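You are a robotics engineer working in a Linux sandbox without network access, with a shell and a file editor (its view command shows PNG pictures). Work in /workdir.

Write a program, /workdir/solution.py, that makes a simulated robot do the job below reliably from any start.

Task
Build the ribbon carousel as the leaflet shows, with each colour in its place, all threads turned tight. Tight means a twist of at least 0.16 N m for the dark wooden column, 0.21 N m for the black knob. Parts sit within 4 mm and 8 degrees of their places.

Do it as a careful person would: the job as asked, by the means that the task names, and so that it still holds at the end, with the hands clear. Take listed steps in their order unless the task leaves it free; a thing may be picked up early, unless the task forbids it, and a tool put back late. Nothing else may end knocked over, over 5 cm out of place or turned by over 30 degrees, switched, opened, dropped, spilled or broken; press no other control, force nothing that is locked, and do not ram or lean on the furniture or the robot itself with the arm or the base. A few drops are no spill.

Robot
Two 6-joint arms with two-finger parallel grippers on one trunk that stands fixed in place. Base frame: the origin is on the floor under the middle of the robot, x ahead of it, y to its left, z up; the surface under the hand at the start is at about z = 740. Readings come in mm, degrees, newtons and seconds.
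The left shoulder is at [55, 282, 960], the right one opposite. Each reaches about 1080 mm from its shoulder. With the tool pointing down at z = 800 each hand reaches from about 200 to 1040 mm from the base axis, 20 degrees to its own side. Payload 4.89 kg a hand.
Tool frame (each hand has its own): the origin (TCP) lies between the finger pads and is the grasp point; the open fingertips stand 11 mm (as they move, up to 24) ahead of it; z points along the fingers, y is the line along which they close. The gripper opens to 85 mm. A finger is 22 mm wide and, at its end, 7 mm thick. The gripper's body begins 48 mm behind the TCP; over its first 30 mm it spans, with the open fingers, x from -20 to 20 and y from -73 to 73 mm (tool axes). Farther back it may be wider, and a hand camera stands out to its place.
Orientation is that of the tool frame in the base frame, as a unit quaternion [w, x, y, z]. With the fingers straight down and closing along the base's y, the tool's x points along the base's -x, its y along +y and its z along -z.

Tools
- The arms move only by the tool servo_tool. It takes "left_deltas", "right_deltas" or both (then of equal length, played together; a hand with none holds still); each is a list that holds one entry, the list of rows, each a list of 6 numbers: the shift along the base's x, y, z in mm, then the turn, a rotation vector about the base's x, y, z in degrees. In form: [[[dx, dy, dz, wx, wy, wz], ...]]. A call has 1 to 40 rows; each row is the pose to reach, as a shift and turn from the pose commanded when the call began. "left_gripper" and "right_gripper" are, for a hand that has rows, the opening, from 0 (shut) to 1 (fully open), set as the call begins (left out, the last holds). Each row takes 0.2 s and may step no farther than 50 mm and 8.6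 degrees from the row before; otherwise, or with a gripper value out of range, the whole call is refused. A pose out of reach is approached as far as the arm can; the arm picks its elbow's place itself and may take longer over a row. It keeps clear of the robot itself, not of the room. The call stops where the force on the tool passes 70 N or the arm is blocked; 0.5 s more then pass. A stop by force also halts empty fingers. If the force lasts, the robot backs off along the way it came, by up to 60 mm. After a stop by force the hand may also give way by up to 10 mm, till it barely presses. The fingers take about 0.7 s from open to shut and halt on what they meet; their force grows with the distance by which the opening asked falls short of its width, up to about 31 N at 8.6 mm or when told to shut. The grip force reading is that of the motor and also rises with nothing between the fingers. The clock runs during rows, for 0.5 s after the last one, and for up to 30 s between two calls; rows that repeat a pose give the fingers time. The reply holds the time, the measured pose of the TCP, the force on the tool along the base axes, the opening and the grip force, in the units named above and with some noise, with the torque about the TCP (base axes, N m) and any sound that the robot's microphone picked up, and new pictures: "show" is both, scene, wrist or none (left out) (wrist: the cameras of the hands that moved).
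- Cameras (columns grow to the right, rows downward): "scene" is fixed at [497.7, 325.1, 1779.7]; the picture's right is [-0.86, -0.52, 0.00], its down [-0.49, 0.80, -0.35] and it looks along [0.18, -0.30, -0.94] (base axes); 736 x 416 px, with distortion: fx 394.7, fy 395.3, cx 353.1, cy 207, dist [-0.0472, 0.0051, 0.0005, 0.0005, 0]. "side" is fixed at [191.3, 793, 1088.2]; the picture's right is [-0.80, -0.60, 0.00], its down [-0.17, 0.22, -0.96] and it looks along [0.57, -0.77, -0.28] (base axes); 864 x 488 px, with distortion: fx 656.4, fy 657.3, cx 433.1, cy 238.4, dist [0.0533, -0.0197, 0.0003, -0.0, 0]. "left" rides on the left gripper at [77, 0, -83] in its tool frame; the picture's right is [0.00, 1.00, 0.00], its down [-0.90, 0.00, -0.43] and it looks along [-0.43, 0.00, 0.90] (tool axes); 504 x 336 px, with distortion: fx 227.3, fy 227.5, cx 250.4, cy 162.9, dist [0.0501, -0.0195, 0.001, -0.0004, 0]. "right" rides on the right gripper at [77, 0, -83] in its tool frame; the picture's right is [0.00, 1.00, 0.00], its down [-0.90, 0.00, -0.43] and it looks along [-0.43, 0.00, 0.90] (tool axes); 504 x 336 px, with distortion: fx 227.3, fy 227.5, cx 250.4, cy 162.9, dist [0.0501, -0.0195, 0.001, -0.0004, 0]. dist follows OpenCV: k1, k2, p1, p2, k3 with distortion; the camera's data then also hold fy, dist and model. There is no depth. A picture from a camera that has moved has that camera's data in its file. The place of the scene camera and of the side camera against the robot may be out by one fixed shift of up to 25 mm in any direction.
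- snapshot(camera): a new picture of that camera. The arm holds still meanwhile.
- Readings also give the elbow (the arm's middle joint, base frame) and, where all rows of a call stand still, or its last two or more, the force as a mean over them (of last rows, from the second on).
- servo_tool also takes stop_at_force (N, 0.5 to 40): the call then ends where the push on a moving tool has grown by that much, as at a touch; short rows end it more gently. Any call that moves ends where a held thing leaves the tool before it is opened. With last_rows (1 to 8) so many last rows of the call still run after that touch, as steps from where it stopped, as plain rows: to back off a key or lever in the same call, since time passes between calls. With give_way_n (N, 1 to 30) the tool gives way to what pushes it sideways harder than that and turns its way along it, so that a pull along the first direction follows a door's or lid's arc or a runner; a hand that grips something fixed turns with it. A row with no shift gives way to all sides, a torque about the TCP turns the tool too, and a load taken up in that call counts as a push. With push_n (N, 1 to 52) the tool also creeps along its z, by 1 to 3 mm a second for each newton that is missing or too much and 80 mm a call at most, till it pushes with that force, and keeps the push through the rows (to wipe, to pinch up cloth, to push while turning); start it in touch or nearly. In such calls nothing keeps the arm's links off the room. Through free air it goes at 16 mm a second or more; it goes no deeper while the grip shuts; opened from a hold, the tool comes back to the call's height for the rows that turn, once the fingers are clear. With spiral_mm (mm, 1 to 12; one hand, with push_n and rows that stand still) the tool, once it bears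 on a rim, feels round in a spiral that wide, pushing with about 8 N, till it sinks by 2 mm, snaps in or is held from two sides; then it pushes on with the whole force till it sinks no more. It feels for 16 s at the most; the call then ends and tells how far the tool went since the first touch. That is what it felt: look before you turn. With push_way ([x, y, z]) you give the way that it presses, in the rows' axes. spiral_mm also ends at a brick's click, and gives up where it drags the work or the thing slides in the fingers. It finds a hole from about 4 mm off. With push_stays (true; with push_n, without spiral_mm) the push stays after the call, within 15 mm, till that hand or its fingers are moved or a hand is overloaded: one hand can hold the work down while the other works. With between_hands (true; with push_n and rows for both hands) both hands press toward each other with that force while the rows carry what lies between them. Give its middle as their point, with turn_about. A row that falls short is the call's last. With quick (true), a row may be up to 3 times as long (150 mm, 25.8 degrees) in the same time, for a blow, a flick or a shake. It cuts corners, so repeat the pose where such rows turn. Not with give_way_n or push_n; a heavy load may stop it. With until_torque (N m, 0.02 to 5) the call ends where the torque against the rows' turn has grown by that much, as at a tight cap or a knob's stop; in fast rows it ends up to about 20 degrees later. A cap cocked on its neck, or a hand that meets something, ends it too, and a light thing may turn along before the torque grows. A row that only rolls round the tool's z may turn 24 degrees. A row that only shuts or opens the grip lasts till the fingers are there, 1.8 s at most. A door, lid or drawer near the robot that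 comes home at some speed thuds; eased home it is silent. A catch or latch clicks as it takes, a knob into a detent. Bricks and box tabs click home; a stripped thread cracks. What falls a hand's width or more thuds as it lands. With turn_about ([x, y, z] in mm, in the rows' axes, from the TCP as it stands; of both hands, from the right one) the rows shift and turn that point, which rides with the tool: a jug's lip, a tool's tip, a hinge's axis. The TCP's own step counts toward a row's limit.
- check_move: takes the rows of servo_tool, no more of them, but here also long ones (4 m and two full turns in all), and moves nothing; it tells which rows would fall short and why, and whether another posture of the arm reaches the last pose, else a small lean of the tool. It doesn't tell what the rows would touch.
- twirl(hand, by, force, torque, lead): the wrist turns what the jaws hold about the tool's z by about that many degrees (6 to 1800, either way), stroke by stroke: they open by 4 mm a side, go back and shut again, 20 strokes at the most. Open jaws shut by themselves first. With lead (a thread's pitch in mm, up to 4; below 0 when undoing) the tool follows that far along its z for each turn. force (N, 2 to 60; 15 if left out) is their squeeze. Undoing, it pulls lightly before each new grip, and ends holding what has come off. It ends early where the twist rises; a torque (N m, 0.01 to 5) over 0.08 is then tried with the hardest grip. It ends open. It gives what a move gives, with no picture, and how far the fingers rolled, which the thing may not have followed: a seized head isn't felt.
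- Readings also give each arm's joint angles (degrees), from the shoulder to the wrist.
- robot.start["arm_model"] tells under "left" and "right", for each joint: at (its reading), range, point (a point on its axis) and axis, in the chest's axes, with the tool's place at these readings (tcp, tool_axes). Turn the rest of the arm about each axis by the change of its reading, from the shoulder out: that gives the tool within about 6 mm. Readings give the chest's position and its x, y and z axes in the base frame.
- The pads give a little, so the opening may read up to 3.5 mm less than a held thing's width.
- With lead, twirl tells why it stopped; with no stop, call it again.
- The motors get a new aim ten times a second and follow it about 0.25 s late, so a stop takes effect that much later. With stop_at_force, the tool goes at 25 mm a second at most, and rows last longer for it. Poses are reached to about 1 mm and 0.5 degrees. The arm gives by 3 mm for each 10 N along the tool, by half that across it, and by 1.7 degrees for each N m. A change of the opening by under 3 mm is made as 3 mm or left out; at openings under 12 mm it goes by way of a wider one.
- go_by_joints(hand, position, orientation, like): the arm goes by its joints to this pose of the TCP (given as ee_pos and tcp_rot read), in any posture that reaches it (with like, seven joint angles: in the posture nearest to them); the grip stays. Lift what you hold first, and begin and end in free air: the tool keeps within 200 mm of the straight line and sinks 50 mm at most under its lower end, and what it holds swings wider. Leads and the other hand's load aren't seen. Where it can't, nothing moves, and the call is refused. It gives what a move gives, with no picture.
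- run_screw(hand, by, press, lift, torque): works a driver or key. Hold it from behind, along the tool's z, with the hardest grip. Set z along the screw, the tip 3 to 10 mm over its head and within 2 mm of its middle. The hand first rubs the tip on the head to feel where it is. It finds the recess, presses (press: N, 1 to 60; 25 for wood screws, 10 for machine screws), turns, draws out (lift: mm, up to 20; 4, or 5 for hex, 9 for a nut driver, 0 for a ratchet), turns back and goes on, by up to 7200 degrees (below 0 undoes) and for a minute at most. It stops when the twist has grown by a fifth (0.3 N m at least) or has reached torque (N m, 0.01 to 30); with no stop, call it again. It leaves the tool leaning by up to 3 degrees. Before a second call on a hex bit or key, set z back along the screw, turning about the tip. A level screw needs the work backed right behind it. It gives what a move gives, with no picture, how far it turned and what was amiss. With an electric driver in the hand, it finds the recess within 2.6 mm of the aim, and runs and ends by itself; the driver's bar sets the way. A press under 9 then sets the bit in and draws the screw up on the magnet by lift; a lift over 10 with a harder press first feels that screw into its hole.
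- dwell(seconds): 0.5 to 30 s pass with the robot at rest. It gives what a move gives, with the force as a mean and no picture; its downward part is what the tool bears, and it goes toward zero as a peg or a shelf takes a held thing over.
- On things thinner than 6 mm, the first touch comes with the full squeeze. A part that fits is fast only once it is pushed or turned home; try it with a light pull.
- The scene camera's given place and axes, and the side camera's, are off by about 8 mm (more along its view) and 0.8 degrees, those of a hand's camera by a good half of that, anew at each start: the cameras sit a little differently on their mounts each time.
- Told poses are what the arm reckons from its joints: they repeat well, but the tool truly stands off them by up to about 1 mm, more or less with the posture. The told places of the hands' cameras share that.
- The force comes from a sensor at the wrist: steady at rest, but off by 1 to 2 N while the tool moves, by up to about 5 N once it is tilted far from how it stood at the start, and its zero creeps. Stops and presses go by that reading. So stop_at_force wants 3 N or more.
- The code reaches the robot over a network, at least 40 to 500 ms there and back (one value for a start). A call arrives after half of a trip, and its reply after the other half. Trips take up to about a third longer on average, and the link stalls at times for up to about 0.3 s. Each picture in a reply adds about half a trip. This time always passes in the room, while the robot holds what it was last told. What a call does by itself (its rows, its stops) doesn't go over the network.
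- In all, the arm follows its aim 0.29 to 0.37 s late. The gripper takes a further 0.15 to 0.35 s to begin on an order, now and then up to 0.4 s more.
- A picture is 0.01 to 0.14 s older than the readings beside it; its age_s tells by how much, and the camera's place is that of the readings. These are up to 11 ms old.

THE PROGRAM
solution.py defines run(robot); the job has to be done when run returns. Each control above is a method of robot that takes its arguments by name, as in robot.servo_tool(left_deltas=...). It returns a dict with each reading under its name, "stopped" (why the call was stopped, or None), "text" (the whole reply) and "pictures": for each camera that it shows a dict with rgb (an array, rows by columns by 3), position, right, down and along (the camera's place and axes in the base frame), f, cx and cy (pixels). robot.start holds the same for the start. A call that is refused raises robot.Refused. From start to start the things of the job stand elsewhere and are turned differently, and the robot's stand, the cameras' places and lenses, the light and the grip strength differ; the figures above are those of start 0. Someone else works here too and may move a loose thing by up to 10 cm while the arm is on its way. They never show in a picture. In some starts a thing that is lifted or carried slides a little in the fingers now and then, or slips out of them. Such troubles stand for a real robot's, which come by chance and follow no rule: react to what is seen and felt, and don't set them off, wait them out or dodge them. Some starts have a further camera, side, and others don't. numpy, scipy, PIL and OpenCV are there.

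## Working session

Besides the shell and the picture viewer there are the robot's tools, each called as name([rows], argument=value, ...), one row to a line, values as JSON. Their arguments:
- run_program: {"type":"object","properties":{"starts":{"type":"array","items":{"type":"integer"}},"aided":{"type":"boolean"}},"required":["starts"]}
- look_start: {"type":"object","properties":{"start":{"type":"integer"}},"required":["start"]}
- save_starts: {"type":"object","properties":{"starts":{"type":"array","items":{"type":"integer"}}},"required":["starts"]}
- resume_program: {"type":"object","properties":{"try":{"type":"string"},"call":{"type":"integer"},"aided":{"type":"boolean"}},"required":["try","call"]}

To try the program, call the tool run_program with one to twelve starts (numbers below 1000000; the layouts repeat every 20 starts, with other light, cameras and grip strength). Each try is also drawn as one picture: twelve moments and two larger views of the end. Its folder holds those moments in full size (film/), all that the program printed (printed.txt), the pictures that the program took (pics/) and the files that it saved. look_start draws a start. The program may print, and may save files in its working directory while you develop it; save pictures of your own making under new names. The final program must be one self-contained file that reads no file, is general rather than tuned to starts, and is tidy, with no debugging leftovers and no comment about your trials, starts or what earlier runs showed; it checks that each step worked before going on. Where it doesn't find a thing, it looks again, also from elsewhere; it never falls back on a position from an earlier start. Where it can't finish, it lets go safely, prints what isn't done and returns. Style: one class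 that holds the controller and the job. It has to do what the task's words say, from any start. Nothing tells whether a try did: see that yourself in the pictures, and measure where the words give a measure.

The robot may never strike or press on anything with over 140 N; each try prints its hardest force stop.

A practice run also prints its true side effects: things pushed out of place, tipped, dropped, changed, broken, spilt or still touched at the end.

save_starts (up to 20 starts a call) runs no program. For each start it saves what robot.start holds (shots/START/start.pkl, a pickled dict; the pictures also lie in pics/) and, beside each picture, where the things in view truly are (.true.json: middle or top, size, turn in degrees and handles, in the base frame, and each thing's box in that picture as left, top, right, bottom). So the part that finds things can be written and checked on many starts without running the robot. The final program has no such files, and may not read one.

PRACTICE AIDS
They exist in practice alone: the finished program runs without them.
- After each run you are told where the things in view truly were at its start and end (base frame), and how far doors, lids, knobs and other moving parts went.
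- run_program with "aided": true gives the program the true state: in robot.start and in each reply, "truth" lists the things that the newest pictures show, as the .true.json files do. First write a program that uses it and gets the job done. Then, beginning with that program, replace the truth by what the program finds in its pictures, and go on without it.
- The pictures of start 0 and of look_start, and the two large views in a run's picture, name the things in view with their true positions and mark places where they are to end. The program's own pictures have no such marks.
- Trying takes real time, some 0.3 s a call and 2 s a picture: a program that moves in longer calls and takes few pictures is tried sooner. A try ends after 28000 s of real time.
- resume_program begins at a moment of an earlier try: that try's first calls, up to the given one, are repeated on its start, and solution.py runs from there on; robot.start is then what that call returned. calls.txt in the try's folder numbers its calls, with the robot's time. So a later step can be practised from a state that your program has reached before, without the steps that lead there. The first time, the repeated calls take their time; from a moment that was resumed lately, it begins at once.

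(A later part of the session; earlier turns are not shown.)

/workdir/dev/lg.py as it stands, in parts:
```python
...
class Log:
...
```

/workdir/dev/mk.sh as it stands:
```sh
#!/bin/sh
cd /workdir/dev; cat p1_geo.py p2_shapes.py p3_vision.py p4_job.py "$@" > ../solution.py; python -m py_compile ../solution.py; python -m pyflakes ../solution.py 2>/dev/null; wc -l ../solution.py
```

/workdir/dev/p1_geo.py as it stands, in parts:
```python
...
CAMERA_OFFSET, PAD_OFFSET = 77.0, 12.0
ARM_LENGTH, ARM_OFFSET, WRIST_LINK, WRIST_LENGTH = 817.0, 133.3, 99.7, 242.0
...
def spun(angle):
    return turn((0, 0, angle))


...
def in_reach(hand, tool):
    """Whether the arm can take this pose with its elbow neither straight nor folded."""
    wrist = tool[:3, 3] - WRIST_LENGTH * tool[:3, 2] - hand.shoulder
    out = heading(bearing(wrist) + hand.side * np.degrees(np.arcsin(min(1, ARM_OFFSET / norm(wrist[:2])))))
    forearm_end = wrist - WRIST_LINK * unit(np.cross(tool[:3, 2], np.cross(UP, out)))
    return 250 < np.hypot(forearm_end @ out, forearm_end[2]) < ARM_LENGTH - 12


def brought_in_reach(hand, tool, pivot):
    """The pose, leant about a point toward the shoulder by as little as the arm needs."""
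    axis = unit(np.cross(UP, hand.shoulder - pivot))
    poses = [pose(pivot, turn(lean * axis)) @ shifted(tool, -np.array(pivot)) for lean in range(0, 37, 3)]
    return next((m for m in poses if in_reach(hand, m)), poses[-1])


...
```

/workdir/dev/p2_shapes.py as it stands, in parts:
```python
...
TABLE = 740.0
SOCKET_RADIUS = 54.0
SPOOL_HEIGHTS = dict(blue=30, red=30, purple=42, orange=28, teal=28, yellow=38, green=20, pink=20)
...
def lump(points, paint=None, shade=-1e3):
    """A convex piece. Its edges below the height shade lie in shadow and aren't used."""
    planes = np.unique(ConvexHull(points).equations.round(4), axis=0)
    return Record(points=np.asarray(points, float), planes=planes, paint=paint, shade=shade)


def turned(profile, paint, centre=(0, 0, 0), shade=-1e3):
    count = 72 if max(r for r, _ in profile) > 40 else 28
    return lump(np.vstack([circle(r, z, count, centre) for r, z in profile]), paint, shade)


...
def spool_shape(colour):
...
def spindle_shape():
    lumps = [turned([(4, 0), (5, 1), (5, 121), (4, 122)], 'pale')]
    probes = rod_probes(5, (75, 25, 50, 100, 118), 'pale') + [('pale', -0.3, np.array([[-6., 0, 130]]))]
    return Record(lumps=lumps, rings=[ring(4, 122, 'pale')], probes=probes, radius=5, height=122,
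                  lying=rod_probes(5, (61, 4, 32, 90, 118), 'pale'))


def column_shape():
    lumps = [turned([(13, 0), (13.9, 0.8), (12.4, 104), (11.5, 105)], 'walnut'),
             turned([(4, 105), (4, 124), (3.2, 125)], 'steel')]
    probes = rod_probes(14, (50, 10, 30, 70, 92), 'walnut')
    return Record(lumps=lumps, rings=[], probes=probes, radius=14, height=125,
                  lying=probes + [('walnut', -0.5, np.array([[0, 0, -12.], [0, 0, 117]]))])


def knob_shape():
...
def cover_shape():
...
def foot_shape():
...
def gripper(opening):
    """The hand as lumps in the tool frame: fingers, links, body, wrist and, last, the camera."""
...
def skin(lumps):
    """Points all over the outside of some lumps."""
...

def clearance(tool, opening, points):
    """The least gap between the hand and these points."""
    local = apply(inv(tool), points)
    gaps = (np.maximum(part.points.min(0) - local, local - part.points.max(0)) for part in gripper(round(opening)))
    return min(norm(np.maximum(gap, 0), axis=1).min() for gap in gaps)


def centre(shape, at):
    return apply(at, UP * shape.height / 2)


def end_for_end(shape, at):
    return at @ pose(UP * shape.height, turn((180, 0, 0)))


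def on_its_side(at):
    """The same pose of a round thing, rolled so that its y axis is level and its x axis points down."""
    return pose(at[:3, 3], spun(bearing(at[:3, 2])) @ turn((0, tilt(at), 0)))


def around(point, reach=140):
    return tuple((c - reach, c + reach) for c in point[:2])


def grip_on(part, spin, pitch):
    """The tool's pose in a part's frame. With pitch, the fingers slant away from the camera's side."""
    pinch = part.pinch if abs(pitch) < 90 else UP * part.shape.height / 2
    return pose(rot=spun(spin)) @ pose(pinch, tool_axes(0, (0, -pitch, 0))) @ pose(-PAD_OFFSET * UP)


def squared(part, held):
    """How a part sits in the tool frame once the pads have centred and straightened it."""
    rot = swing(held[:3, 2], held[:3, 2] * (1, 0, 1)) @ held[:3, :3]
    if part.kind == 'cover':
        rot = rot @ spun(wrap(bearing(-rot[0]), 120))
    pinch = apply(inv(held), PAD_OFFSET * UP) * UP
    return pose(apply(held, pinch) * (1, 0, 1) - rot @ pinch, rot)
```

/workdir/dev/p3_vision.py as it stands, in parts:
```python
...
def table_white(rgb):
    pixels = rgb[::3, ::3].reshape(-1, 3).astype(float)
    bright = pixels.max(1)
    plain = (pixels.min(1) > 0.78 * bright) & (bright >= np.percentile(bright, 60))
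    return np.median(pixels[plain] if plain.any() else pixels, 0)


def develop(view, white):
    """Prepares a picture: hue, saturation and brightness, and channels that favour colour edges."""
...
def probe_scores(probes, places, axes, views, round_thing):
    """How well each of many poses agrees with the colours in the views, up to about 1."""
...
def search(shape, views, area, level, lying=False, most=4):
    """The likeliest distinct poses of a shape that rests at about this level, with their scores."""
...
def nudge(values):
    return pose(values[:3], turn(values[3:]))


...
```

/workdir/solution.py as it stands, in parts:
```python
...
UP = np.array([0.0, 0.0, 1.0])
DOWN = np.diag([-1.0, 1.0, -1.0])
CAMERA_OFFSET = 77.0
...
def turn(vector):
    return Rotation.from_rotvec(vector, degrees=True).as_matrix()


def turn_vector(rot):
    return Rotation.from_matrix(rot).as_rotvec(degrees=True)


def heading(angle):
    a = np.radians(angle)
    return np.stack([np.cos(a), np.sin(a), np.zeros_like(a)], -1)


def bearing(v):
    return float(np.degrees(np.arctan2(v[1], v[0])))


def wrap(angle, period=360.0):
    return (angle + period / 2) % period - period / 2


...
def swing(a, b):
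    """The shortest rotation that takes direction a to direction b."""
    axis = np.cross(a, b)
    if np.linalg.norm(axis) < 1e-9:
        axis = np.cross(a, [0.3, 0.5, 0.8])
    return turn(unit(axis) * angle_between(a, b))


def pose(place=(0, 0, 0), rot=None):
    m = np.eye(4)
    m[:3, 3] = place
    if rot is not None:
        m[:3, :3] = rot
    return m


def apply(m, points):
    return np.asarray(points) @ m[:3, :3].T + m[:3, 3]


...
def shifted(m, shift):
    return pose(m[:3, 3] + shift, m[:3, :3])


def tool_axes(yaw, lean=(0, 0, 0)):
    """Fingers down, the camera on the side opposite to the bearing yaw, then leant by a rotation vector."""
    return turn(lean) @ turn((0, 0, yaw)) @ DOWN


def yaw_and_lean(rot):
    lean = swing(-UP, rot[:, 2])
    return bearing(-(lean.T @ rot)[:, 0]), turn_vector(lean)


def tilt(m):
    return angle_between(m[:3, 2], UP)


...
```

```bash
cd /workdir/dev && cat > p4_job.py <<'EOF'


# The job.

SAFE_HEIGHT = 902.0
WORK_AREA = ((370, 1020), (-600, 680))
THREAD_LEAD = 1.25
STROKE_YAW = 130.0
SPINDLE_TOP = 142.0
STUD_TOP = 145.0
SLANT = 35
TRIES = 6

# The leaflet's order. Sockets are named by their bearing from the one opposite the name plate.
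BACK, LEFT, RIGHT = 0, 120, -120
STACKING = (('blue', RIGHT), ('red', LEFT), ('purple', BACK), ('orange', RIGHT), ('teal', LEFT),
            ('yellow', BACK), ('green', RIGHT), ('pink', LEFT))


def thing(name, kind, shape, at=None, **more):
    return Record(name=name, kind=kind, shape=shape, skin=skin(shape.lumps), pose=at, mounted=None, **more)


def build_plan():
    """The parts in their order. Heights are those of a part's underside over the foot's.

    place: where it ends; entry: where it first meets its peg or hole; rest: how far it goes by being lowered;
    pinch, width: where the pads take it; pegs: what it goes onto; tight: the least twist of its thread.
    """
    def part(name, kind, shape, place, entry, pinch, width, pegs=(), rest=None, tight=None):
        return thing(name, kind, shape, place=np.array(place, float), entry=entry, rest=rest or place[2], pegs=pegs,
                     pinch=np.array(pinch, float), width=width, tight=tight, offered=False, done=False)

    column = part('dark wooden column', 'column', column_shape(), 20 * UP, 36, 87 * UP, 25.5, rest=25, tight=0.16)
    spindles = {socket: part(f'{name} spindle', 'spindle', spindle_shape(), SOCKET_RADIUS * heading(socket) + 20 * UP,
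                             36, 104 * UP, 10) for name, socket in (('back', BACK), ('left', LEFT), ('right', RIGHT))}
    plan = [column, *spindles.values()]
    levels = dict.fromkeys(spindles, 36)
    for colour, socket in STACKING:
        height = SPOOL_HEIGHTS[colour]
        plan.append(part(f'{colour} spool', 'spool', spool_shape(colour),
                         SOCKET_RADIUS * heading(socket) + levels[socket] * UP, SPINDLE_TOP,
                         max(height - 6, 16.5) * UP, 48, [spindles[socket]]))
        levels[socket] += height
    plan.append(part('cover', 'cover', cover_shape(), 125 * UP, STUD_TOP, (30, 0, 6), 26, plan[:4]))
    plan.append(part('black knob', 'knob', knob_shape(), 134 * UP, STUD_TOP, 18 * UP, 31.5, [column], 141, 0.21))
    return plan


class RibbonCarousel:
    """Builds the carousel. A step that fails raises RuntimeError, and its part is then begun anew."""

    def __init__(self, robot):
        self.robot = robot
        self.left, self.right = self.hands = [Record(name=name, side=side, load=None, held=None, white=None)
                                              for name, side in (('left', 1), ('right', -1))]
        self.read(robot.start)
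        for hand in self.hands:
            picture = robot.start['pictures'][hand.name]
            hand.aim = hand.tool
            hand.seat = pose((picture['position'] - hand.tool[:3, 3]) @ self.camera_axes(picture))
            hand.shoulder = np.add(robot.start['chest position'], robot.start['arm_model'][hand.name]['point'][0])
        self.foot = thing('foot', 'foot', foot_shape())
        self.parts = build_plan()
        self.fixtures, self.spots = [], []

    # Moving

    def read(self, reply):
        for hand in self.hands:
            w, x, y, z = reply[f'{hand.name}_tcp_rot']
            hand.tool = pose(reply[f'{hand.name}_ee_pos'], Rotation.from_quat([x, y, z, w]).as_matrix())
            hand.opening = reply[f'{hand.name}_opening']
            hand.twist = reply[f'{hand.name}_wrist_torque'][2]

    def drive(self, hand, rows, opening=None, **options):
        """Plays rows and keeps track of the commanded pose, from which the next rows will count."""
        options[f'{hand.name}_deltas'] = [np.round(rows, 3).tolist()]
        if opening is not None:
            options[f'{hand.name}_gripper'] = float(np.clip(opening / 85, 0, 1))
        reply = self.robot.servo_tool(**options)
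        self.read(reply)
        aim = pose(hand.aim[:3, 3] + rows[-1][:3], turn(rows[-1][3:]) @ hand.aim[:3, :3])
        lag, askew = (hand.tool - aim)[:3, 3], turn_vector(hand.tool[:3, :3] @ aim[:3, :3].T)
        hand.astray = bool(reply['stopped']) or norm(lag) > 1.3 or norm(askew) > 0.7
        hand.aim = hand.tool if hand.astray else pose(aim[:3, 3] + lag / 4, turn(askew / 4) @ aim[:3, :3])
        if hand.load and hand.opening < hand.load.width - 5:
            part, hand.load = hand.load, None
            part.pose = shifted(part.pose, (hand.tool @ hand.held - part.pose)[:3, 3] * (1, 1, 0))
            raise RuntimeError(f'the {part.name} left the fingers')
        return reply

    def stay(self, hand, opening=None, **options):
        return self.drive(hand, np.zeros((1, 6)), opening, **options)

    def go(self, hand, goal, opening=None, pace=45):
        """Moves straight through free air."""
        (yaw, lean), (goal_yaw, goal_lean) = yaw_and_lean(hand.aim[:3, :3]), yaw_and_lean(goal[:3, :3])
        shift = (goal - hand.aim)[:3, 3]
        sweep = abs(goal_yaw - yaw) + norm(goal_lean - lean)
        if sweep > 165:
            middle = tool_axes((yaw + goal_yaw) / 2, (lean + goal_lean) / 2)
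            self.go(hand, pose(hand.aim[:3, 3] + shift / 2, middle), opening, pace)
            return self.go(hand, goal, None, pace)
        count = int(max(norm(shift) / pace, sweep / 8)) + 1
        rows = [np.r_[shift * t, turn_vector(tool_axes(yaw + (goal_yaw - yaw) * t, lean + (goal_lean - lean) * t)
                                             @ hand.aim[:3, :3].T)] for t in np.arange(1, count + 1) / count]
        self.drive(hand, rows, opening)
        if norm((goal - hand.tool)[:3, 3]) > 15:
            raise RuntimeError(f'the {hand.name} hand did not get where it should')

    def reach(self, hand, goal):
        self.go(hand, goal)
        if hand.astray:
            self.go(hand, goal)

    def feel(self, hand, stages, force=3.5):
        """Goes through stages of (TCP place, mm a row) till the hand meets something; tells whether it did."""
        path = [hand.aim[:3, 3]]
        for place, pace in stages:
            path += list(np.linspace(path[-1], place, int(norm(place - path[-1]) / pace) + 2)[1:])
        rows = np.hstack([path[1:] - path[0], np.zeros((len(path) - 1, 3))])
        return bool(self.drive(hand, rows, stop_at_force=force)['stopped'])

    def roll(self, hand, angle, sink=0.0, rate=23, **options):
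        count = int(abs(angle) / rate) + 1
        return self.drive(hand, np.outer(np.arange(1, count + 1) / count, (0, 0, -sink, 0, 0, angle)), **options)

    def raised(self, tool, part=None, held=None):
        """The pose, raised if need be till the hand and the part in it pass above everything."""
        points = [piece.points for piece in gripper(20)] + ([apply(held, part.skin)] if part else [])
        return shifted(tool, UP * max(0, SAFE_HEIGHT - apply(tool, np.vstack(points))[:, 2].min()))

    def travel(self, hand, goal, opening=None):
        """Goes up, across above everything, and down."""
        start, end = (self.raised(m, hand.load, hand.held) for m in (hand.aim, goal))
        if start[2, 3] > hand.aim[2, 3] + 3:
            self.go(hand, start)
        self.go(hand, end, opening)
        if end[2, 3] > goal[2, 3] + 0.1:
            self.go(hand, goal)

    def back_out(self, hand, opening):
        """Opens and draws back along the fingers."""
        hand.load = None
        self.stay(hand, opening)
        self.go(hand, shifted(hand.aim, -40 * hand.aim[:3, 2]), pace=20)

    def park(self, hand):
        """Puts down what the hand still holds and takes it out of the way."""
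        if hand.load:
            attitude = (hand.tool @ hand.held)[:3, :3]
            if hand.held[2, 2] < -0.7:
                attitude = swing(attitude[:, 2], UP) @ attitude
            self.set_down(hand, [spun(a) @ attitude for a in range(0, 360, 30)])
        goal = pose((560, 400 * hand.side, 1040), DOWN)
        if norm((goal - hand.tool)[:3, 3]) > 20:
            self.travel(hand, goal, 85)

    def other(self, hand):
        return self.left if hand is self.right else self.right

    def use(self, hand):
        self.park(self.other(hand))
        return hand

    # Looking

    @staticmethod
    def camera_axes(picture):
        return Rotation.from_matrix(np.array([picture[key] for key in ('right', 'down', 'along')]).T).as_matrix()

    def look(self, hand):
        picture = self.stay(hand, show='wrist')['pictures'][hand.name]
        view = Record(rgb=picture['rgb'], focal=np.array([picture['f'], picture['fy']]), dist=picture['dist'],
                      centre=np.array([picture['cx'], picture['cy']]), tool=hand.tool, opening=hand.opening,
                      camera=pose(hand.tool[:3, 3], self.camera_axes(picture)) @ hand.seat)
        develop(view, table_white(view.rgb) if hand.white is None else hand.white)
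        return view

    def look_from(self, hand, tool, point):
        """Looks at a point from about this pose, but at a safe height and within reach."""
        for _ in range(2):
            tool = brought_in_reach(hand, self.raised(tool, hand.load, hand.held), point)
        self.travel(hand, tool, None if hand.load else 85)
        return self.look(hand)

    def look_down(self, hand, point, yaw, back=0, aside=0, height=0):
        """Looks with the camera above a point, or so far behind and beside it."""
        place = point + (CAMERA_OFFSET - back) * heading(yaw) + aside * heading(yaw + 90)
        return self.look_from(hand, pose((*place[:2], height), tool_axes(yaw)), point)

    def overview(self, hand, x, y):
        return self.look_from(hand, pose((x, y, 1065), tool_axes(0, (0, 15, 0))), (x - 100, y, TABLE))

    def survey(self, hand, y):
        return [self.overview(hand, x, y) for x in (520, 680, 830)]

    def standing(self, but=None):
        """All that is known to stand on the table."""
        away = (self.left.load, self.right.load, but)
        return [t for t in (self.foot, *self.parts, *self.fixtures)
                if t.pose is not None and not any(t is other for other in away)]

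    def screens(self, part, at):
        """What may hide a part from the camera."""
        near = [t for t in self.standing(part) if norm((t.pose - at)[:2, 3]) < 200 and t.kind not in ('foot', 'leaflet')]
        loads = [(hand.load.shape.lumps, hand.tool @ hand.held) for hand in self.hands
                 if hand.load and hand.load is not part]
        return [(t.shape.lumps, t.pose) for t in near] + loads

    def refine(self, part, start, views):
        """Fits a loose part; quality tells how well both its edges and its colours agree."""
        shape, lying = part.shape, tilt(start) > 50
        lean = 2 if part.kind in ('spindle', 'column') and not lying else 8
        spin = 8 if lying or part.kind == 'cover' else 0
        others = self.screens(part, start)
        found = fit(shape, start, views, (6, 6, 5, lean, lean, spin), pose(centre(shape, start)), others)
        if lying:
            found.pose = on_its_side(found.pose)
        elif tilt(found.pose) < (2.5 if part.kind == 'cover' else 4.5):
            level = swing(found.pose[:3, 2], UP) @ found.pose[:3, :3]
            start = pose(centre(shape, found.pose) - UP * shape.height / 2, level)
            found = fit(shape, start, views, (3, 3, 3, 0, 0, spin), None, others, (2.5, 2))
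        colours = probe_scores(shape.lying if lying else shape.probes, found.pose[None, :3, 3],
                               found.pose[None, :3, :3], views, hasattr(shape, 'lying'))[0]
        found.quality = colours * found.support
        return found

    def recognise(self, part, views, area):
        """Searches the views for a loose part, standing or lying, and notes its pose, or None."""
        shape = part.shape
        starts = search(shape, views, area, TABLE + 5)
        starts += search(shape, views, area, TABLE + 16) if part.kind == 'cover' else search(
            shape, views, area, TABLE + 3, lying=True, most=2)
        taken = [centre(t.shape, t.pose) for t in self.standing(part) if t.kind == part.kind]
        taken += [self.foot.pose[:3, 3] + 10 * UP] * (part.kind == 'cover')
        best, part.pose = 0.25, None
        for score, start in sorted(starts, key=lambda s: -s[0]):
            if score < best or any(norm(centre(shape, start) - other) < max(20, shape.radius) for other in taken):
                continue
            both_ways = part.kind == 'knob' and tilt(start) > 50
            for way in (start, end_for_end(shape, start))[:1 + both_ways]:
                found = self.refine(part, way, views)
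                if found.quality > best:
                    best, part.pose = found.quality, found.pose
        return part.pose is not None

    def hunt(self, hand, part):
        views = []
        for y in (300, 40, 480, -200):
            views += self.survey(hand, y * hand.side)
            if self.recognise(part, views, WORK_AREA):
                return
        raise RuntimeError(f'the {part.name} is nowhere to be seen')

    def locate(self, hand, part):
        """Looks at a loose part from two sides, following it if it has moved."""
        for _ in range(4):
            if part.pose is None:
                self.hunt(hand, part)
            middle = centre(part.shape, part.pose)
            height = middle[2] + part.shape.height / 2 + 80
            views = [self.look_down(hand, middle, 0, 45, aside, height) for aside in (-55, 55)]
            found = self.refine(part, part.pose, views)
            if found.quality > 0.4 and min(found.supports) > 0.4:
                part.pose = found.pose
                return views
            if self.recognise(part, views, around(middle)) and norm(centre(part.shape, part.pose) - middle) < 25:
                return views
        raise RuntimeError(f'the {part.name} could not be made out')

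    def set_foot(self, at):
        self.foot.pose = at
        for part in self.parts:
            if part.mounted is not None:
                part.pose = at @ part.mounted

    def fit_foot(self, views, start):
        self.set_foot(start)
        return fit(self.foot.shape, start, views, (6, 6, 0, 0, 0, 3), None, self.screens(self.foot, start))

    def track_foot(self, views):
        """Measures the foot anew; tells whether it was found."""
        old = self.foot.pose
        found = self.fit_foot(views, old)
        if found.support < 0.6:
            for _, start in search(self.foot.shape, views, around(old[:3, 3]), TABLE, most=2):
                turned_by = wrap(bearing(start[:3, 0]) - bearing(old[:3, 0]), 120)
                for spin in (0, turned_by):
                    other = self.fit_foot(views, pose(start[:3, 3], spun(spin) @ old[:3, :3]))
                    found = max(found, other, key=lambda f: f.support)
        self.set_foot(found.pose if found.support > 0.5 else old)
        return found.support > 0.5

    def look_at_foot(self, hand, yaw):
        for height, back in ((1000, 50), (1000, 50), (1100, 60), (1060, 0)):
            aim = self.foot.pose[:3, 3]
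            view = self.look_down(hand, aim, yaw, back, 0, height)
            if self.track_foot([view]) and norm(self.foot.pose[:3, 3] - aim) < 25:
                return view
        raise RuntimeError('the foot could not be made out')

    def calibrate(self, hand):
        """Finds how the camera sits on the hand by looking at the foot while the wrist rolls."""
        middle = self.foot.pose[:3, 3]
        views = []
        for yaw, height in ((0, 260), (-120, 260), (-120, 120), (0, 120), (120, 120), (120, 260)):
            self.go(hand, brought_in_reach(hand, pose(middle + height * UP, tool_axes(yaw)), middle), 85)
            views.append(self.look(hand))
        found = fit(self.foot.shape, self.foot.pose, views, (10, 10, 0, 0, 0, 5), None, (), (14, 8, 4, 2.5, 2), True)
        if min(found.supports) < 0.6:
            return None
        hand.seat = hand.seat @ found.seat
        choices = np.array([spun(a) @ found.pose[:3, :3] for a in (0, 120, 240)])
        plate = probe_scores(self.foot.shape.probes, np.tile(found.pose[:3, 3], (3, 1)), choices, views, False)
        self.foot.pose = pose(found.pose[:3, 3], choices[plate.argmax()])
        return found.seat

    def get_bearings(self):
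        """Finds the foot, calibrates each hand's camera on it, and finds that hand's parts."""
        for hand in self.hands:
            self.use(hand)
            views = self.survey(hand, 300 * hand.side)
            hand.white = np.mean([table_white(view.rgb) for view in views], 0)
            for y in (0, 100, -100):
                overview = [self.overview(hand, 680, y)]
                feet = search(self.foot.shape, overview, WORK_AREA, TABLE, most=1)
                if feet:
                    self.foot.pose = self.fit_foot(overview, feet[0][1]).pose
                    correction = self.calibrate(hand)
                    if correction is not None:
                        break
            else:
                raise RuntimeError('the foot could not be found')
            for view in views:
                view.camera = view.camera @ correction
                develop(view, hand.white)
            for part in self.parts:
                if self.hand_for(part) is hand and self.recognise(part, views, WORK_AREA):
                    self.note_spot(part)
        leaflet = lump(list(product((170, 350), np.arange(-240, 241, 10), (0, 1))))
        leaflet.points = np.array([(170 + 0.6 * z, y, z) for y in range(-240, 241, 15) for z in range(0, 280, 15)])
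        self.fixtures.append(Record(kind='leaflet', skin=leaflet.points, pose=pose(self.foot.pose[:3, 3])))

    def note_spot(self, part):
        """Remembers where a part stood as a spot to set things on, and its holder as an obstacle."""
        if tilt(part.pose) < 1:
            self.spots.append(part.pose[:3, 3])
            if part.kind in ('spindle', 'cover'):
                profile = [(12, 0), (12, 16)] if part.kind == 'spindle' else [(19, -10), (19, 0)]
                self.fixtures.append(thing('holder', 'holder', Record(lumps=[turned(profile, None)]), part.pose))

    def hand_for(self, part):
        holders = [hand for hand in self.hands if hand.load is part]
        if holders:
            return holders[0]
        if part.pose is not None and abs(part.pose[1, 3]) > 200:
            return self.left if part.pose[1, 3] > 0 else self.right
        return self.left if part.kind == 'spool' else self.right

    # Taking and carrying

    def obstacles(self, but):
        return np.vstack([apply(t.pose, t.skin) for t in self.standing(but)])

    def choose(self, hand, part, options, least=-1.0):
        """The best of some ways to hold a part, each with its pose at, its grip, an opening and a merit.

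        The best has most room and least turn; those that the arm can't take or lift from are left out.
        """
        points = self.obstacles(part)
        best, best_merit = None, -np.inf
        for option in options:
            tool = option.at @ option.grip
            yaw, lean = yaw_and_lean(tool[:3, :3])
            wrist = tool[:3, 3] - WRIST_LENGTH * tool[:3, 2]
            merit = option.merit - 0.02 * abs(yaw)
            if (merit + 10 <= best_merit or abs(yaw) > 125 or norm(lean) > 62
                    or wrist[2] < 1000 and norm((wrist - self.foot.pose[:3, 3])[:2]) < 230
                    or apply(tool, gripper(20)[-1].points)[:, 2].min() < TABLE + 12
                    or not (in_reach(hand, tool) and in_reach(hand, self.raised(tool, part, inv(option.grip))))):
                continue
            room = min(clearance(tool, option.opening, points), 10)
            if room > least and room + merit > best_merit:
                best, best_merit = option, room + merit
        return best

    def grips(self, part, at, spins, pitches):
        return [Record(at=at, grip=grip_on(part, spin, pitch), opening=part.width + gap,
                       merit=0.2 * gap - 0.5 * abs(pitch)) for pitch in pitches for spin in spins for gap in (16, 9)]

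    def seatings(self, part, grip):
        """The ways to hold a part where it is let go on the foot.

        A spool is let go where the palm nears the spindle's tip, and slides the rest of the way.
        """
        height = part.rest
        if part.kind == 'spool':
            height = max(height, SPINDLE_TOP - 42 + 20 * abs(grip[2, 0]) - grip[2, 3])
        return [Record(at=self.foot.pose @ pose((*part.place[:2], height), spun(spin)), spin=spin, grip=grip,
                       opening=part.width + 11, merit=0) for spin in range(0, 360, 120 if part.kind == 'cover' else 15)]

    def take(self, hand, part, views, option):
        """Grips a part, looking at it again on the way down, and lifts it."""
        if option is None:
            raise RuntimeError(f'the {part.name} is out of reach')

        def grip_and_hover():
            grip = part.pose @ option.grip
            floor = min(apply(part.pose, part.skin)[:, 2].min(), TABLE + 6) + 1.5
            lowest = min(apply(grip, finger.points)[:, 2].min() for finger in gripper(round(part.width))[:5:4])
            grip = shifted(grip, UP * max(0, floor - lowest))
            nearest = apply(inv(grip) @ part.pose, part.skin)[:, 2].min()
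            return grip, shifted(grip, grip[:3, 2] * max(nearest - 42, -70))

        self.travel(hand, grip_and_hover()[1], option.opening)
        found = self.refine(part, part.pose, views + [self.look(hand)])
        if found.supports[-1] < min(0.5, 0.7 * found.support):
            raise RuntimeError(f'the {part.name} has moved')
        part.pose = found.pose
        grip, hover = grip_and_hover()
        self.reach(hand, hover)
        self.feel(hand, [(grip[:3, 3], 8)], 4)
        check = fit(part.shape, part.pose, [self.look(hand)], (3, 3, 0, 0, 0, 0), pose(centre(part.shape, part.pose)),
                    self.screens(part, part.pose))
        if norm((grip - hand.tool)[:3, 3]) > 4 or check.support < 0.3 or norm((check.pose - part.pose)[:3, 3]) > 4:
            self.go(hand, hover, pace=15)
            raise RuntimeError(f'the fingers did not get round the {part.name}')
        self.close_on(hand, part, option.opening)
        hand.load, hand.held = part, squared(part, inv(hand.tool) @ part.pose)
        self.go(hand, shifted(hand.aim, 30 * UP), pace=12)

    def close_on(self, hand, part, opening):
        self.stay(hand, 0)
        if abs(hand.opening - part.width) > 4:
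            self.back_out(hand, opening)
            raise RuntimeError(f'the fingers missed the {part.name}')

    def set_down(self, hand, attitudes, to_slant=False):
        """Puts the load on a free spot in one of some attitudes; with to_slant, where a slanted grip has room."""
        part = hand.load
        points = self.obstacles(part)
        options = []
        for (a, b), rot in product(combinations_with_replacement(self.spots, 2), attitudes):
            body = (part.skin - centre(part.shape, pose())) @ rot.T
            middle = np.r_[(a + b)[:2] / 2, TABLE + 6 - body[:, 2].min()]
            at = pose(middle - rot[:, 2] * part.shape.height / 2, rot)
            gap = norm((points - middle)[:, :2], axis=1).min() - norm(body[:, :2], axis=1).max()
            if gap > 8 and (not to_slant or self.choose(hand, part, self.grips(part, at, [0], [SLANT]), 8)):
                options.append(Record(at=at, grip=inv(hand.held), opening=part.width + 11,
                                      merit=min(gap, 30) / 5 + 5 * (a is b)))
        option = self.choose(hand, part, options)
        if option is None:
            raise RuntimeError(f'there is no room to put the {part.name} down')
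        tool = option.at @ option.grip
        self.travel(hand, shifted(tool, 12 * UP))
        self.feel(hand, [(tool[:3, 3] - 14 * UP, 1.5)])
        part.pose = hand.tool @ hand.held
        self.back_out(hand, part.width + 16)

    def stand_up(self, hand, part, views):
        """One step with a part that lies on its side: takes it aslant and rights it, or first turns it for that."""
        if part.kind in ('spool', 'spindle') and part.pose[0, 2] < 0:
            part.pose = on_its_side(end_for_end(part.shape, part.pose))
        option = self.choose(hand, part, self.grips(part, part.pose, [0], [SLANT]), 5)
        if option:
            self.take(hand, part, views, option)
            if part.kind != 'spindle':
                self.measure_load(hand, self.look(hand))
                self.set_down(hand, [spun(a) for a in range(0, 360, 20)])
        else:
            self.take(hand, part, views, self.choose(hand, part, self.grips(part, part.pose, (0, 180), (90, -90))))
            lying = [spun(a) @ turn((0, 90, 0)) for a in range(-60, 61, 30)]
            self.set_down(hand, lying + [rot @ spun(180) for rot in lying], True)

    def fetch(self, hand, part):
        """Takes a part in a grip with which the arm can also mount it."""
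        for _ in range(4):
            views = self.locate(hand, part)
            if tilt(part.pose) > 50:
                self.stand_up(hand, part, views)
            else:
                pitches = [pitch for pitch in (0, 12, 24, SLANT)
                           if self.choose(hand, part, self.seatings(part, grip_on(part, 0, pitch)), 2)]
                spins = range(0, 360, 120 if part.kind == 'cover' else 15)
                self.take(hand, part, views, self.choose(hand, part, self.grips(part, part.pose, spins, pitches or [0])))
            if hand.load:
                return
        raise RuntimeError(f'the {part.name} would not stand up')

    def measure_load(self, hand, view):
        """Measures how the load sits in the fingers now."""
        part, pads = hand.load, view.tool @ pose(PAD_OFFSET * UP)
        slack = dict(spool=(2, 0.3, 3, 0.3, 3, 0), cover=(2, 0.5, 3, 0.5, 3, 0.7)).get(part.kind, (0.7, 0.3, 4, 0.3, 1, 0))
        best = None
        for swivel, slide in product((0, -7, 7, -15, 15), (0, 5, -5, 10, 16)):
            start = shifted(pads @ nudge((0, 0, 0, 0, swivel, 0)) @ inv(pads) @ view.tool @ hand.held, -slide * UP)
            found = fit(part.shape, start, [view], slack, pads)
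            if best is None or found.support > best.support + 0.04:
                best = found
            if best.support > 0.85:
                break
        if best.support > 0.4:
            hand.held = inv(view.tool) @ best.pose

    # Mounting

    def peg_tip(self, hand, peg, yaw):
        """Looks straight down on a spindle or on the column's stud and tells where its tip is."""
        tip = UP * peg.shape.height
        view = self.look_down(hand, apply(peg.pose, tip), yaw, 0, 0, 945)
        found = fit(peg.shape, peg.pose, [view], (2, 2, 0, 0, 0, 0), None, self.screens(peg, peg.pose), (4, 2.5, 2))
        return apply(found.pose if found.support > 0.4 else peg.pose, tip)

    def insert(self, hand, part):
        """Carries the load over the foot and lowers it into its place."""
        for _ in range(3):
            option = self.choose(hand, part, self.seatings(part, inv(hand.held)))
            if option is None:
                break
            yaw = yaw_and_lean((option.at @ option.grip)[:3, :3])[0]
            self.measure_load(hand, self.look_at_foot(hand, yaw))
            tips = [self.peg_tip(hand, peg, yaw) for peg in part.pegs]
            ahead = bearing(self.foot.pose[:3, 0])
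            askew = sum(wrap(bearing(tip - tips[0]) - ahead, 120) / 3 for tip in tips[1:])

            def entry():
                mouth = tips[0] if tips else apply(self.foot.pose, part.place)
                return pose((*mouth[:2], TABLE + part.entry), spun(ahead + askew + option.spin))

            self.travel(hand, shifted(entry(), 8 * UP) @ inv(hand.held))
            close = self.look(hand)
            self.measure_load(hand, close)
            if not tips:
                self.track_foot([close])
            part.offered = True
            if self.lower(hand, part, entry(), self.seatings(part, inv(hand.held))[0].at[:3, 3]):
                return self.back_out(hand, option.opening)
            self.go(hand, shifted(hand.aim, 25 * UP), pace=10)
        if part.kind in ('column', 'spool', 'knob'):
            self.set_down(hand, [spun(a) for a in range(0, 360, 30)])
        raise RuntimeError(f'the {part.name} would not go into its place')

    def lower(self, hand, part, entry, end):
        """Lowers the load from above its entry pose to its end place; tells whether it went in."""
        def down_to(*stages, force=3.5):
            self.feel(hand, [(place - hand.tool[:3, :3] @ hand.held[:3, 3], pace) for place, pace in stages], force)

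        def place():
            return (hand.tool @ hand.held)[:3, 3]

        mouth, depth = entry[:3, 3], entry[2, 3] - end[2]
        self.reach(hand, shifted(entry, 4 * UP) @ inv(hand.held))
        down_to((mouth - min(depth + 2, 8) * UP, 1))
        caught = place()[2] > mouth[2] - min(depth / 2, 6.5)
        if part.kind == 'cover':
            self.measure_load(hand, self.look(hand))
            if caught or tilt(hand.tool @ hand.held) > 2.5:
                return False
        elif caught:
            self.drive(hand, np.zeros((3, 6)), push_n=5, spiral_mm=3, push_way=[0, 0, -1])
            self.measure_load(hand, self.look(hand))
            if place()[2] > mouth[2] - min(depth / 2, 4):
                return False
        if part.kind == 'spool':
            down_to((np.r_[end[:2], max(place()[2] - 12, end[2] + 3)], 4), (end + 3 * UP, 15), (end - 2 * UP, 1.5), force=5)
        elif place()[2] > end[2] + 1.5:
            down_to((np.r_[place()[:2] if caught else mouth[:2], end[2] - 2], 2), force=5)
        return place()[2] < mouth[2] - min(depth / 2, 10)

    def confirm(self, hand, part, highest):
        """Tells whether a part is seen in its place, with its underside no higher than this, and notes where it is."""
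        yaw = yaw_and_lean(hand.tool[:3, :3])[0]
        lowest, lean = part.place[2], 3 if part.kind in ('spool', 'cover') else 0.5
        expected = pose((*part.place[:2], (lowest + highest) / 2))
        part.mounted = None
        for aside in (0, 50, -50):
            view = self.look_down(hand, apply(self.foot.pose, part.place), yaw, 45, aside, 950)
            part.pose = self.foot.pose @ expected
            self.track_foot([view])
            start = self.foot.pose @ expected
            found = fit(part.shape, start, [view], (1, 1, 4, lean, lean, 3 * (part.kind == 'cover')), None,
                        self.screens(part, start))
            seen = inv(self.foot.pose) @ found.pose
            if (found.support > 0.45 and lowest - 3 < seen[2, 3] < highest + 3 and tilt(seen) < 4
                    and norm((seen[:3, 3] - part.place)[:2]) < 3.5):
                part.mounted = pose((*(seen[:2, 3] if part.kind == 'spool' else part.place[:2]), lowest))
                self.set_foot(self.foot.pose)
                return True
        part.pose = found.pose
        return False

    def steady_twist(self, hand):
        readings = []
        for _ in range(3):
            self.stay(hand)
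            readings.append(hand.twist)
        return np.mean(readings)

    def screw_down(self, hand, part):
        """Turns a part down its thread, stroke by stroke, and then tight by the wrist's torque."""
        opening, travel = part.width + 11, part.rest - part.place[2]

        def grip(sunk):
            return pose(self.foot.pose[:3, 3] + UP * (part.rest - sunk + part.pinch[2] + PAD_OFFSET), tool_axes(STROKE_YAW))

        if not in_reach(hand, grip(-10)):
            hand = self.use(self.other(hand))
            self.look_at_foot(hand, 0)
        self.travel(hand, grip(-32), opening)
        self.reach(hand, grip(-32))
        if self.feel(hand, [(grip(0)[:3, 3], 8)], 4):
            self.back_out(hand, opening)
            raise RuntimeError(f'the fingers did not get round the {part.name}')
        zero = self.steady_twist(hand)
        turned_by, twists = 0.0, None
        while turned_by < 360 * (travel / THREAD_LEAD + 3):
            self.close_on(hand, part, opening)
            yaw = STROKE_YAW
            while yaw > 10 - STROKE_YAW:
                if twists is None:
                    angle = STROKE_YAW + yaw
                    if self.roll(hand, -angle, angle / 360 * THREAD_LEAD, 12, until_torque=0.1)['stopped']:
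                        twists = []
                else:
                    twists.append(self.steady_twist(hand) - zero)
                    if twists[-1] > 1.45 * part.tight or len(twists) > 12:
                        self.back_out(hand, opening)
                        if max(twists) < 1.15 * part.tight:
                            raise RuntimeError(f'the {part.name} did not come tight')
                        return
                    angle = np.clip((1.45 * part.tight - twists[-1]) / 0.022, 1.5, 6)
                    self.roll(hand, -angle, 0.4 * (len(twists) < 6), 3)
                    if len(twists) > 3 and max(twists) < 0.06:
                        twists = None
                now = yaw_and_lean(hand.tool[:3, :3])[0]
                turned_by, yaw = turned_by + yaw - now, now
            self.stay(hand, opening)
            sunk = min(travel, turned_by / 360 * THREAD_LEAD)
            self.roll(hand, STROKE_YAW - yaw, (hand.aim - grip(sunk))[2, 3])
        self.back_out(hand, opening)
        raise RuntimeError(f'the {part.name} turns without coming tight')

    def mount(self, part):
        hand = self.use(self.hand_for(part))
        if hand.load or not (part.offered and self.confirm(hand, part, part.rest)):
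            if not hand.load:
                part.offered = False
                self.fetch(hand, part)
            self.insert(hand, part)
            if not self.confirm(hand, part, part.rest):
                raise RuntimeError(f'the {part.name} does not sit in its place')
        if part.tight:
            self.screw_down(hand, part)
            if not self.confirm(hand, part, part.place[2]):
                raise RuntimeError(f'the {part.name} has not gone all the way down')

    def attempt(self, step, *arguments, tries=TRIES):
        """Runs a step till it works; tells whether it did."""
        for _ in range(tries):
            try:
                step(*arguments)
                return True
            except (RuntimeError, self.robot.Refused) as trouble:
                print(f'Trouble: {trouble}.')
        return False

    def run(self):
        if self.attempt(self.get_bearings, tries=2):
            for part in self.parts:
                part.done = self.attempt(self.mount, part)
                if not part.done:
                    break
        for hand in self.hands:
            self.attempt(self.park, hand, tries=2)
        missing = [part.name for part in self.parts if not part.done]
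        print('Not done: ' + ', '.join(missing) + '.' if missing else 'The carousel is built.')


def run(robot):
    RibbonCarousel(robot).run()
EOF
python - <<'EOF'
s = open('p4_job.py').read()
s = s.replace("""        leaflet = lump(list(product((170, 350), np.arange(-240, 241, 10), (0, 1))))
        leaflet.points = np.array([(170 + 0.6 * z, y, z) for y in range(-240, 241, 15) for z in range(0, 280, 15)])
        self.fixtures.append(Record(kind='leaflet', skin=leaflet.points, pose=pose(self.foot.pose[:3, 3])))
""", """        leaflet = np.array([(170 + 0.6 * z, y, z) for y in range(-240, 241, 15) for z in range(0, 280, 15)])
        self.fixtures.append(Record(kind='leaflet', skin=leaflet, pose=pose(self.foot.pose[:3, 3])))
""")
open('p4_job.py', 'w').write(s)
s = open('p2_shapes.py').read()
s = s.replace("""    local = apply(inv(tool), points)
""", """    local = apply(inv(tool), points)
    local = local[np.argsort(norm(local - (30, 0, -60), axis=1))[:2500]]
""")
open('p2_shapes.py', 'w').write(s)
EOF
cat > p9_dev.py <<'EOF'


import pickle, time, sys
np.set_printoptions(precision=2, suppress=True, linewidth=200)
_fit = fit
FITS = []
def fit(shape, start, views, *a, **k):
    r = _fit(shape, start, views, *a, **k)
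    f = sys._getframe(1); FITS.append((f.f_code.co_name, [getattr(v, 'no', -1) for v in views], start, r.pose, round(r.support, 2), r.count))
    return r
class Dev(RibbonCarousel):
    def __init__(s, robot):
        s.views = []; s.calls = []; s.ev = []; s.truth = []; s.stage = ''; s.t = 0; s.opts = {}; s.states = {}
        super().__init__(robot)
    def drive(s, hand, rows, opening=None, **o):
        s.opts = dict(o, row=np.array(rows[-1]), aim=hand.aim)
        return super().drive(hand, rows, opening, **o)
    def read(s, r):
        super().read(r); s.t = r['time_s']; s.truth = r.get('truth', [])
        f = sys._getframe(1); names = []
        while f and len(names) < 7:
            n = f.f_code.co_name; f = f.f_back
            if n not in ('read', 'drive') and n not in names[-1:]: names.append(n)
        s.calls.append((s.stage, ['read'] + names, dict({k: v for k, v in r.items() if k not in ('pictures', 'text', 'arm_model')}, opts=s.opts)))
        for k in r:
            if 'sound' in k or 'out of reach' in k or 'spiral' in k or 'heard' in k: s.log('NOTE', k, str(r[k])[:150])
    def look(s, hand):
        v = super().look(hand); v.no = len(s.views); f = sys._getframe(1)
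        while f.f_code.co_name in ('look_down', 'look_from', '<listcomp>'): f = f.f_back
        v.fr = f.f_code.co_name
        s.views.append(dict(v={k: x for k, x in vars(v).items() if k not in ('hsv', 'tones', 'maps', 'free')}, hand=hand.name, white=hand.white, seat=hand.seat, stage=s.stage, truth=s.truth, call=len(s.calls) - 1,
                            load=hand.load and hand.load.name, held=hand.held, poses={t.name: t.pose for t in (s.foot, *s.parts)}))
        return v
    def log(s, *a): s.ev.append('%4.0f c%d %s: ' % (s.t, len(s.calls) - 1, s.stage) + ' '.join(str(np.round(x, 2)) if isinstance(x, (float, np.ndarray)) else str(x) for x in a))
    def state(s):
        return pickle.dumps({k: getattr(s, k) for k in ('left', 'right', 'hands', 'foot', 'parts', 'fixtures', 'spots')})
    def mount(s, part):
        s.stage = part.name; s.states[len(s.calls) - 1] = s.state(); s.log('begin')
        try: super().mount(part)
        except Exception as e: s.log('TROUBLE', e); raise
    def take(s, hand, part, views, option):
        if option: s.log('take', 'yaw/lean', *yaw_and_lean((part.pose @ option.grip)[:3, :3]), 'pitch', 180 - tilt(option.grip), 'open', option.opening, 'at', part.pose[:3, 3], 'tilt', tilt(part.pose))
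        super().take(hand, part, views, option)
    def set_down(s, hand, *a, **k):
        p = hand.load; super().set_down(hand, *a, **k); s.log('set_down', p.pose[:3, 3], p.pose[:3, 2])
    def peg_tip(s, hand, peg, yaw):
        r = super().peg_tip(hand, peg, yaw)
        s.log('tip', peg.name, (r - apply(s.foot.pose, peg.place))[:2], FITS[-1][4:]); return r
    def measure_load(s, hand, view):
        old = hand.held; n = len(FITS); super().measure_load(hand, view); sh = hand.load.shape
        d = centre(sh, hand.held) - centre(sh, old); a = turn_vector(hand.held[:3, :3] @ old[:3, :3].T)
        if norm(d) > 1.2 or norm(a) > 1.5 or hand.held is old: s.log('load moved', d, a, max(f[4] for f in FITS[n:]), 'view', view.no)
    def lower(s, hand, part, entry, end):
        n = len(s.calls); r = super().lower(hand, part, entry, end); at = hand.tool @ hand.held
        s.log('lower', r, 'spiral' * any('spiral_mm' in c[2]['opts'] for c in s.calls[n:]), 'off', at[:3, 3] - end, 'tilt', tilt(at), 'yaw', yaw_and_lean(hand.tool[:3, :3])[0])
        return r
    def confirm(s, hand, part, highest):
        n = len(FITS); r = super().confirm(hand, part, highest)
        for f in FITS[n:]:
            if f[0] == 'confirm': s.log('confirm', r, (inv(s.foot.pose) @ f[3])[:3, 3] - part.place, 'tilt', tilt(f[3]), f[4:], 'foot', [g[4] for g in FITS[n:] if g[0] == 'fit_foot'][:3], s.foot.pose[:2, 3], bearing(s.foot.pose[:3, 0]))
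        return r
    def steady_twist(s, hand):
        r = super().steady_twist(hand); s.log('twist', float(yaw_and_lean(hand.tool[:3, :3])[0]), float(r), 'Fz', s.calls[-1][2][hand.name + '_force'][2]); return r
    def dump(s):
        pickle.dump(dict(views=s.views, calls=s.calls, fits=FITS, states=s.states), open('log.pkl', 'wb')); open('events.txt', 'w').write('\n'.join(s.ev) + '\n')
def run(robot):
    d = Dev(robot)
    try: d.run()
    finally: d.dump()
EOF
./mk.sh p9_dev.py; cd ..; python -c "
import solution"
```

```text
1259 ../solution.py
```

```bash
cd /workdir/dev && python - <<'EOF'
s = open('p2_shapes.py').read()
a = s.index('def clearance'); b = s.index('def centre')
s = s[:a] + '''def clearance(tool, opening, points, most=10.0):
    """The least gap between the hand and these points, up to most."""
    local = apply(inv(tool), points)
    local = local[(np.abs(local - (30, 0, -115)) < (80, 90, 160)).all(1)]
    gaps = (np.maximum(part.points.min(0) - local, local - part.points.max(0)) for part in gripper(round(opening)))
    return min(norm(np.maximum(gap, 0), axis=1).min(initial=most) for gap in gaps)


''' + s[b:]
open('p2_shapes.py', 'w').write(s)
s = open('p4_job.py').read()
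s = s.replace("room = min(clearance(tool, option.opening, points), 10)", "room = clearance(tool, option.opening, points)")
open('p4_job.py', 'w').write(s)
EOF
./mk.sh p9_dev.py
cat > t9.py <<'EOF'
import sys, json, glob, pickle, time; sys.path.insert(0, '/workdir')
from solution import *
def world(s):
    T = []
    for f in glob.glob(f'/workdir/shots/{s}/pics/*.true.json'):
        d = json.load(open(f))
        for t in (d if isinstance(d, list) else d['things']):
            if not any(u['name'] == t['name'] and u['centre'] == t['centre'] for u in T): T.append(t)
    c = RibbonCarousel(Record(start=pickle.load(open(f'/workdir/shots/{s}/start.pkl', 'rb'))))
    f = next(t for t in T if 'foot' in t['name']); c.foot.pose = pose((*f['centre'][:2], 740), spun(f['yaw'] + 90))
    sp = [t for t in T if 'spindle' in t['name']]
    for p in c.parts:
        t = sp.pop() if p.kind == 'spindle' and sp else next((t for t in T if (p.name.split()[0] + ' ribbon' if p.kind == 'spool' else p.kind) in t['name']), None)
        if t is None: print('missing', p.name); continue
        m = np.array(t['centre'])
        p.pose = pose(m - UP * p.shape.height / 2)
        if p.kind == 'cover': p.pose = pose(m - 13.5 * heading(t['yaw'] + 90) - 4.5 * UP, spun(t['yaw'] + 90))
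        c.note_spot(p)
    leaflet = np.array([(170 + 0.6 * z, y, z) for y in range(-240, 241, 15) for z in range(0, 280, 15)])
    c.fixtures.append(Record(kind='leaflet', skin=leaflet, pose=pose(c.foot.pose[:3, 3])))
    return c
if __name__ == '__main__':
  for s in range(20):
    c = world(s); out = []; t0 = time.time()
    for p in c.parts:
        h = c.hand_for(p)
        pitches = [q for q in (0, 12, 24, SLANT) if c.choose(h, p, c.seatings(p, grip_on(p, 0, q)), 2)]
        o = c.choose(h, p, c.grips(p, p.pose, range(0, 360, 120 if p.kind == 'cover' else 15), pitches or [0]))
        i = c.choose(h, p, c.seatings(p, o.grip))
        r1 = clearance(o.at @ o.grip, o.opening, c.obstacles(p)); r2 = clearance(i.at @ i.grip, i.opening, c.obstacles(p))
        pitch = round(180 - tilt(o.grip))
        if pitch or not pitches or min(r1, r2) < 4: out.append(f"{p.name[:7]} p{pitch}{'' if pitches else '!'} r{r1:.0f}/{r2:.0f} y{yaw_and_lean((i.at @ i.grip)[:3, :3])[0]:.0f}")
        p.mounted = pose(p.place); c.set_foot(c.foot.pose)
    print(s, '%.1fs' % (time.time() - t0), '; '.join(out))
EOF
python t9.py
```

```text
1259 ../solution.py
0 1.7s back sp p12 r10/10 y-1; cover p0 r9/4 y-1
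1 1.8s 
2 1.9s 
3 1.9s 
4 2.1s 
5 1.9s 
6 1.8s blue sp p12 r10/10 y-16; orange  p12 r10/10 y-16; green s p12 r10/10 y-1
7 1.8s 
8 1.1s dark wo p12 r10/10 y-3; back sp p24 r10/10 y-3; left sp p12 r10/10 y-3
9 1.3s 
10 1.7s 
11 1.7s 
12 1.8s 
13 1.8s 
14 1.9s 
15 1.7s 
16 1.1s left sp p12 r10/10 y10; purple  p12 r10/10 y-50
17 1.4s 
18 1.6s 
19 1.7s 
```

```bash
cd /workdir/dev && cat > t10.py <<'EOF'
import sys; sys.path.insert(0, '/workdir')
from lg import *
import solution as S
c = S.RibbonCarousel(Record(start=pickle.load(open('/workdir/shots/0/start.pkl', 'rb'))))
for run in sys.argv[1:]:
    L = Log(run); seen = set()
    for no, e in enumerate(L.views):
        if e['load'] and e['v']['fr'] in ('look_at_foot', 'insert') and (e['load'], e['v']['fr']) not in seen and e['load'] != 'cover':
            seen.add((e['load'], e['v']['fr'])); v = L.view(no); h = c.left; h.load = next(p for p in c.parts if p.name == e['load']); out = []
            for sl in (0, 4, 7, 12, -4):
                h.held = shifted(e['held'], [0, 0, -sl]); n = len(S.FITS); c.measure_load(h, v)
                out.append('%5.1f(%.2f)' % ((h.held - e['held'])[2, 3], max(f[4] for f in S.FITS[n:])))
            print(run[-2:], e['load'][:12].ljust(12), e['v']['fr'][:6], *out)
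EOF
python t10.py 012_start52 012_start46
```

```text
52 dark wooden  look_a   0.4(0.83)   0.4(0.83)   0.3(0.83)   0.3(0.82)   0.5(0.83)
52 dark wooden  insert   0.1(0.85)   0.0(0.84)   0.1(0.85)   0.1(0.84)   0.2(0.85)
52 back spindle look_a  -0.1(0.71)  -6.8(0.71)  -7.0(0.71) -10.7(0.72)  -0.1(0.71)
52 back spindle insert  -0.1(0.67)  -0.3(0.67)  -0.1(0.66)  -0.1(0.66)   7.7(0.66)
52 left spindle look_a   0.2(0.70)  -8.0(0.70)  -8.2(0.71) -12.2(0.71)   0.1(0.70)
52 left spindle insert  -0.0(0.70)   0.1(0.72)  -0.1(0.71)  -0.1(0.73)   7.8(0.71)
52 right spindl look_a   0.1(0.70)   0.2(0.69)  -8.6(0.69)   0.0(0.69)   0.0(0.69)
52 right spindl insert  -0.2(0.66)  -4.2(0.64)  -7.5(0.63)  -7.5(0.68)   7.1(0.61)
52 blue spool   look_a   0.3(0.88)   0.3(0.88)   0.3(0.88)   0.3(0.89)   0.3(0.89)
52 blue spool   insert  -0.2(0.86)  -0.2(0.87)  -0.2(0.88)  -0.2(0.88)  -0.1(0.87)
52 red spool    look_a   0.7(0.90)   0.6(0.89)   0.6(0.89)   0.6(0.90)   0.7(0.89)
52 red spool    insert   0.0(0.89)   0.0(0.89)   0.0(0.89)   0.0(0.89)   0.1(0.89)
52 purple spool look_a   0.1(0.89)   0.1(0.89)   0.0(0.89)   0.0(0.89)   0.1(0.89)
52 purple spool insert  -0.2(0.87)  -0.2(0.87)  -0.2(0.88)  -0.2(0.88)  -0.2(0.88)
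52 orange spool look_a   0.5(0.87)   0.6(0.87)   0.6(0.88)   0.6(0.88)   0.6(0.87)
52 orange spool insert  -0.2(0.85)  -0.3(0.85)  -0.3(0.86)  -0.3(0.86)  -0.2(0.86)
52 teal spool   look_a   0.1(0.91)   0.1(0.91)   0.1(0.91)   0.1(0.91)   0.2(0.91)
52 teal spool   insert   0.0(0.88)   0.0(0.88)   0.0(0.89)   0.0(0.89)   0.1(0.89)
52 yellow spool look_a   0.3(0.92)   0.2(0.90)   0.2(0.89)   0.2(0.90)   0.3(0.91)
52 yellow spool insert  -0.0(0.92)  -0.1(0.92)  -0.1(0.92)  -0.1(0.92)   0.0(0.93)
52 green spool  look_a   0.5(0.89)   0.5(0.90)   0.5(0.90)   0.5(0.90)   0.6(0.89)
52 green spool  insert  -0.2(0.89)  -0.2(0.88)  -0.2(0.89)  -0.2(0.89)  -0.1(0.89)
52 pink spool   look_a   0.5(0.87)   0.5(0.87)   0.5(0.88)   0.5(0.87)   0.5(0.88)
52 pink spool   insert  -0.0(0.88)  -0.1(0.88)  -0.1(0.88)  -0.1(0.88)  -0.0(0.88)
46 dark wooden  look_a   0.6(0.77)   0.5(0.76)   0.5(0.78)   0.6(0.77)   0.7(0.79)
46 dark wooden  insert   0.0(0.75)  -0.0(0.77)   0.0(0.77)   0.0(0.76)   0.1(0.77)
46 back spindle look_a   0.2(0.71)   4.0(0.73)   7.0(0.74)   6.8(0.74)   6.8(0.71)
46 back spindle insert  -0.0(0.68)   6.6(0.69)   6.5(0.71)  -0.2(0.65)   6.5(0.71)
46 left spindle look_a   0.6(0.72)   0.7(0.74)   0.6(0.74)   0.6(0.75)   7.3(0.71)
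46 left spindle insert   6.6(0.72)   6.7(0.71)   6.5(0.77)   6.6(0.77)   6.5(0.72)
46 right spindl look_a   7.5(0.75)   0.7(0.74)   0.8(0.75)   0.6(0.73)   0.7(0.76)
46 right spindl insert   6.7(0.72)   6.9(0.69)   6.6(0.71)   6.8(0.74)   6.6(0.69)
46 blue spool   look_a   0.1(0.91)   0.1(0.91)   0.1(0.91)   0.0(0.91)   0.1(0.91)
```

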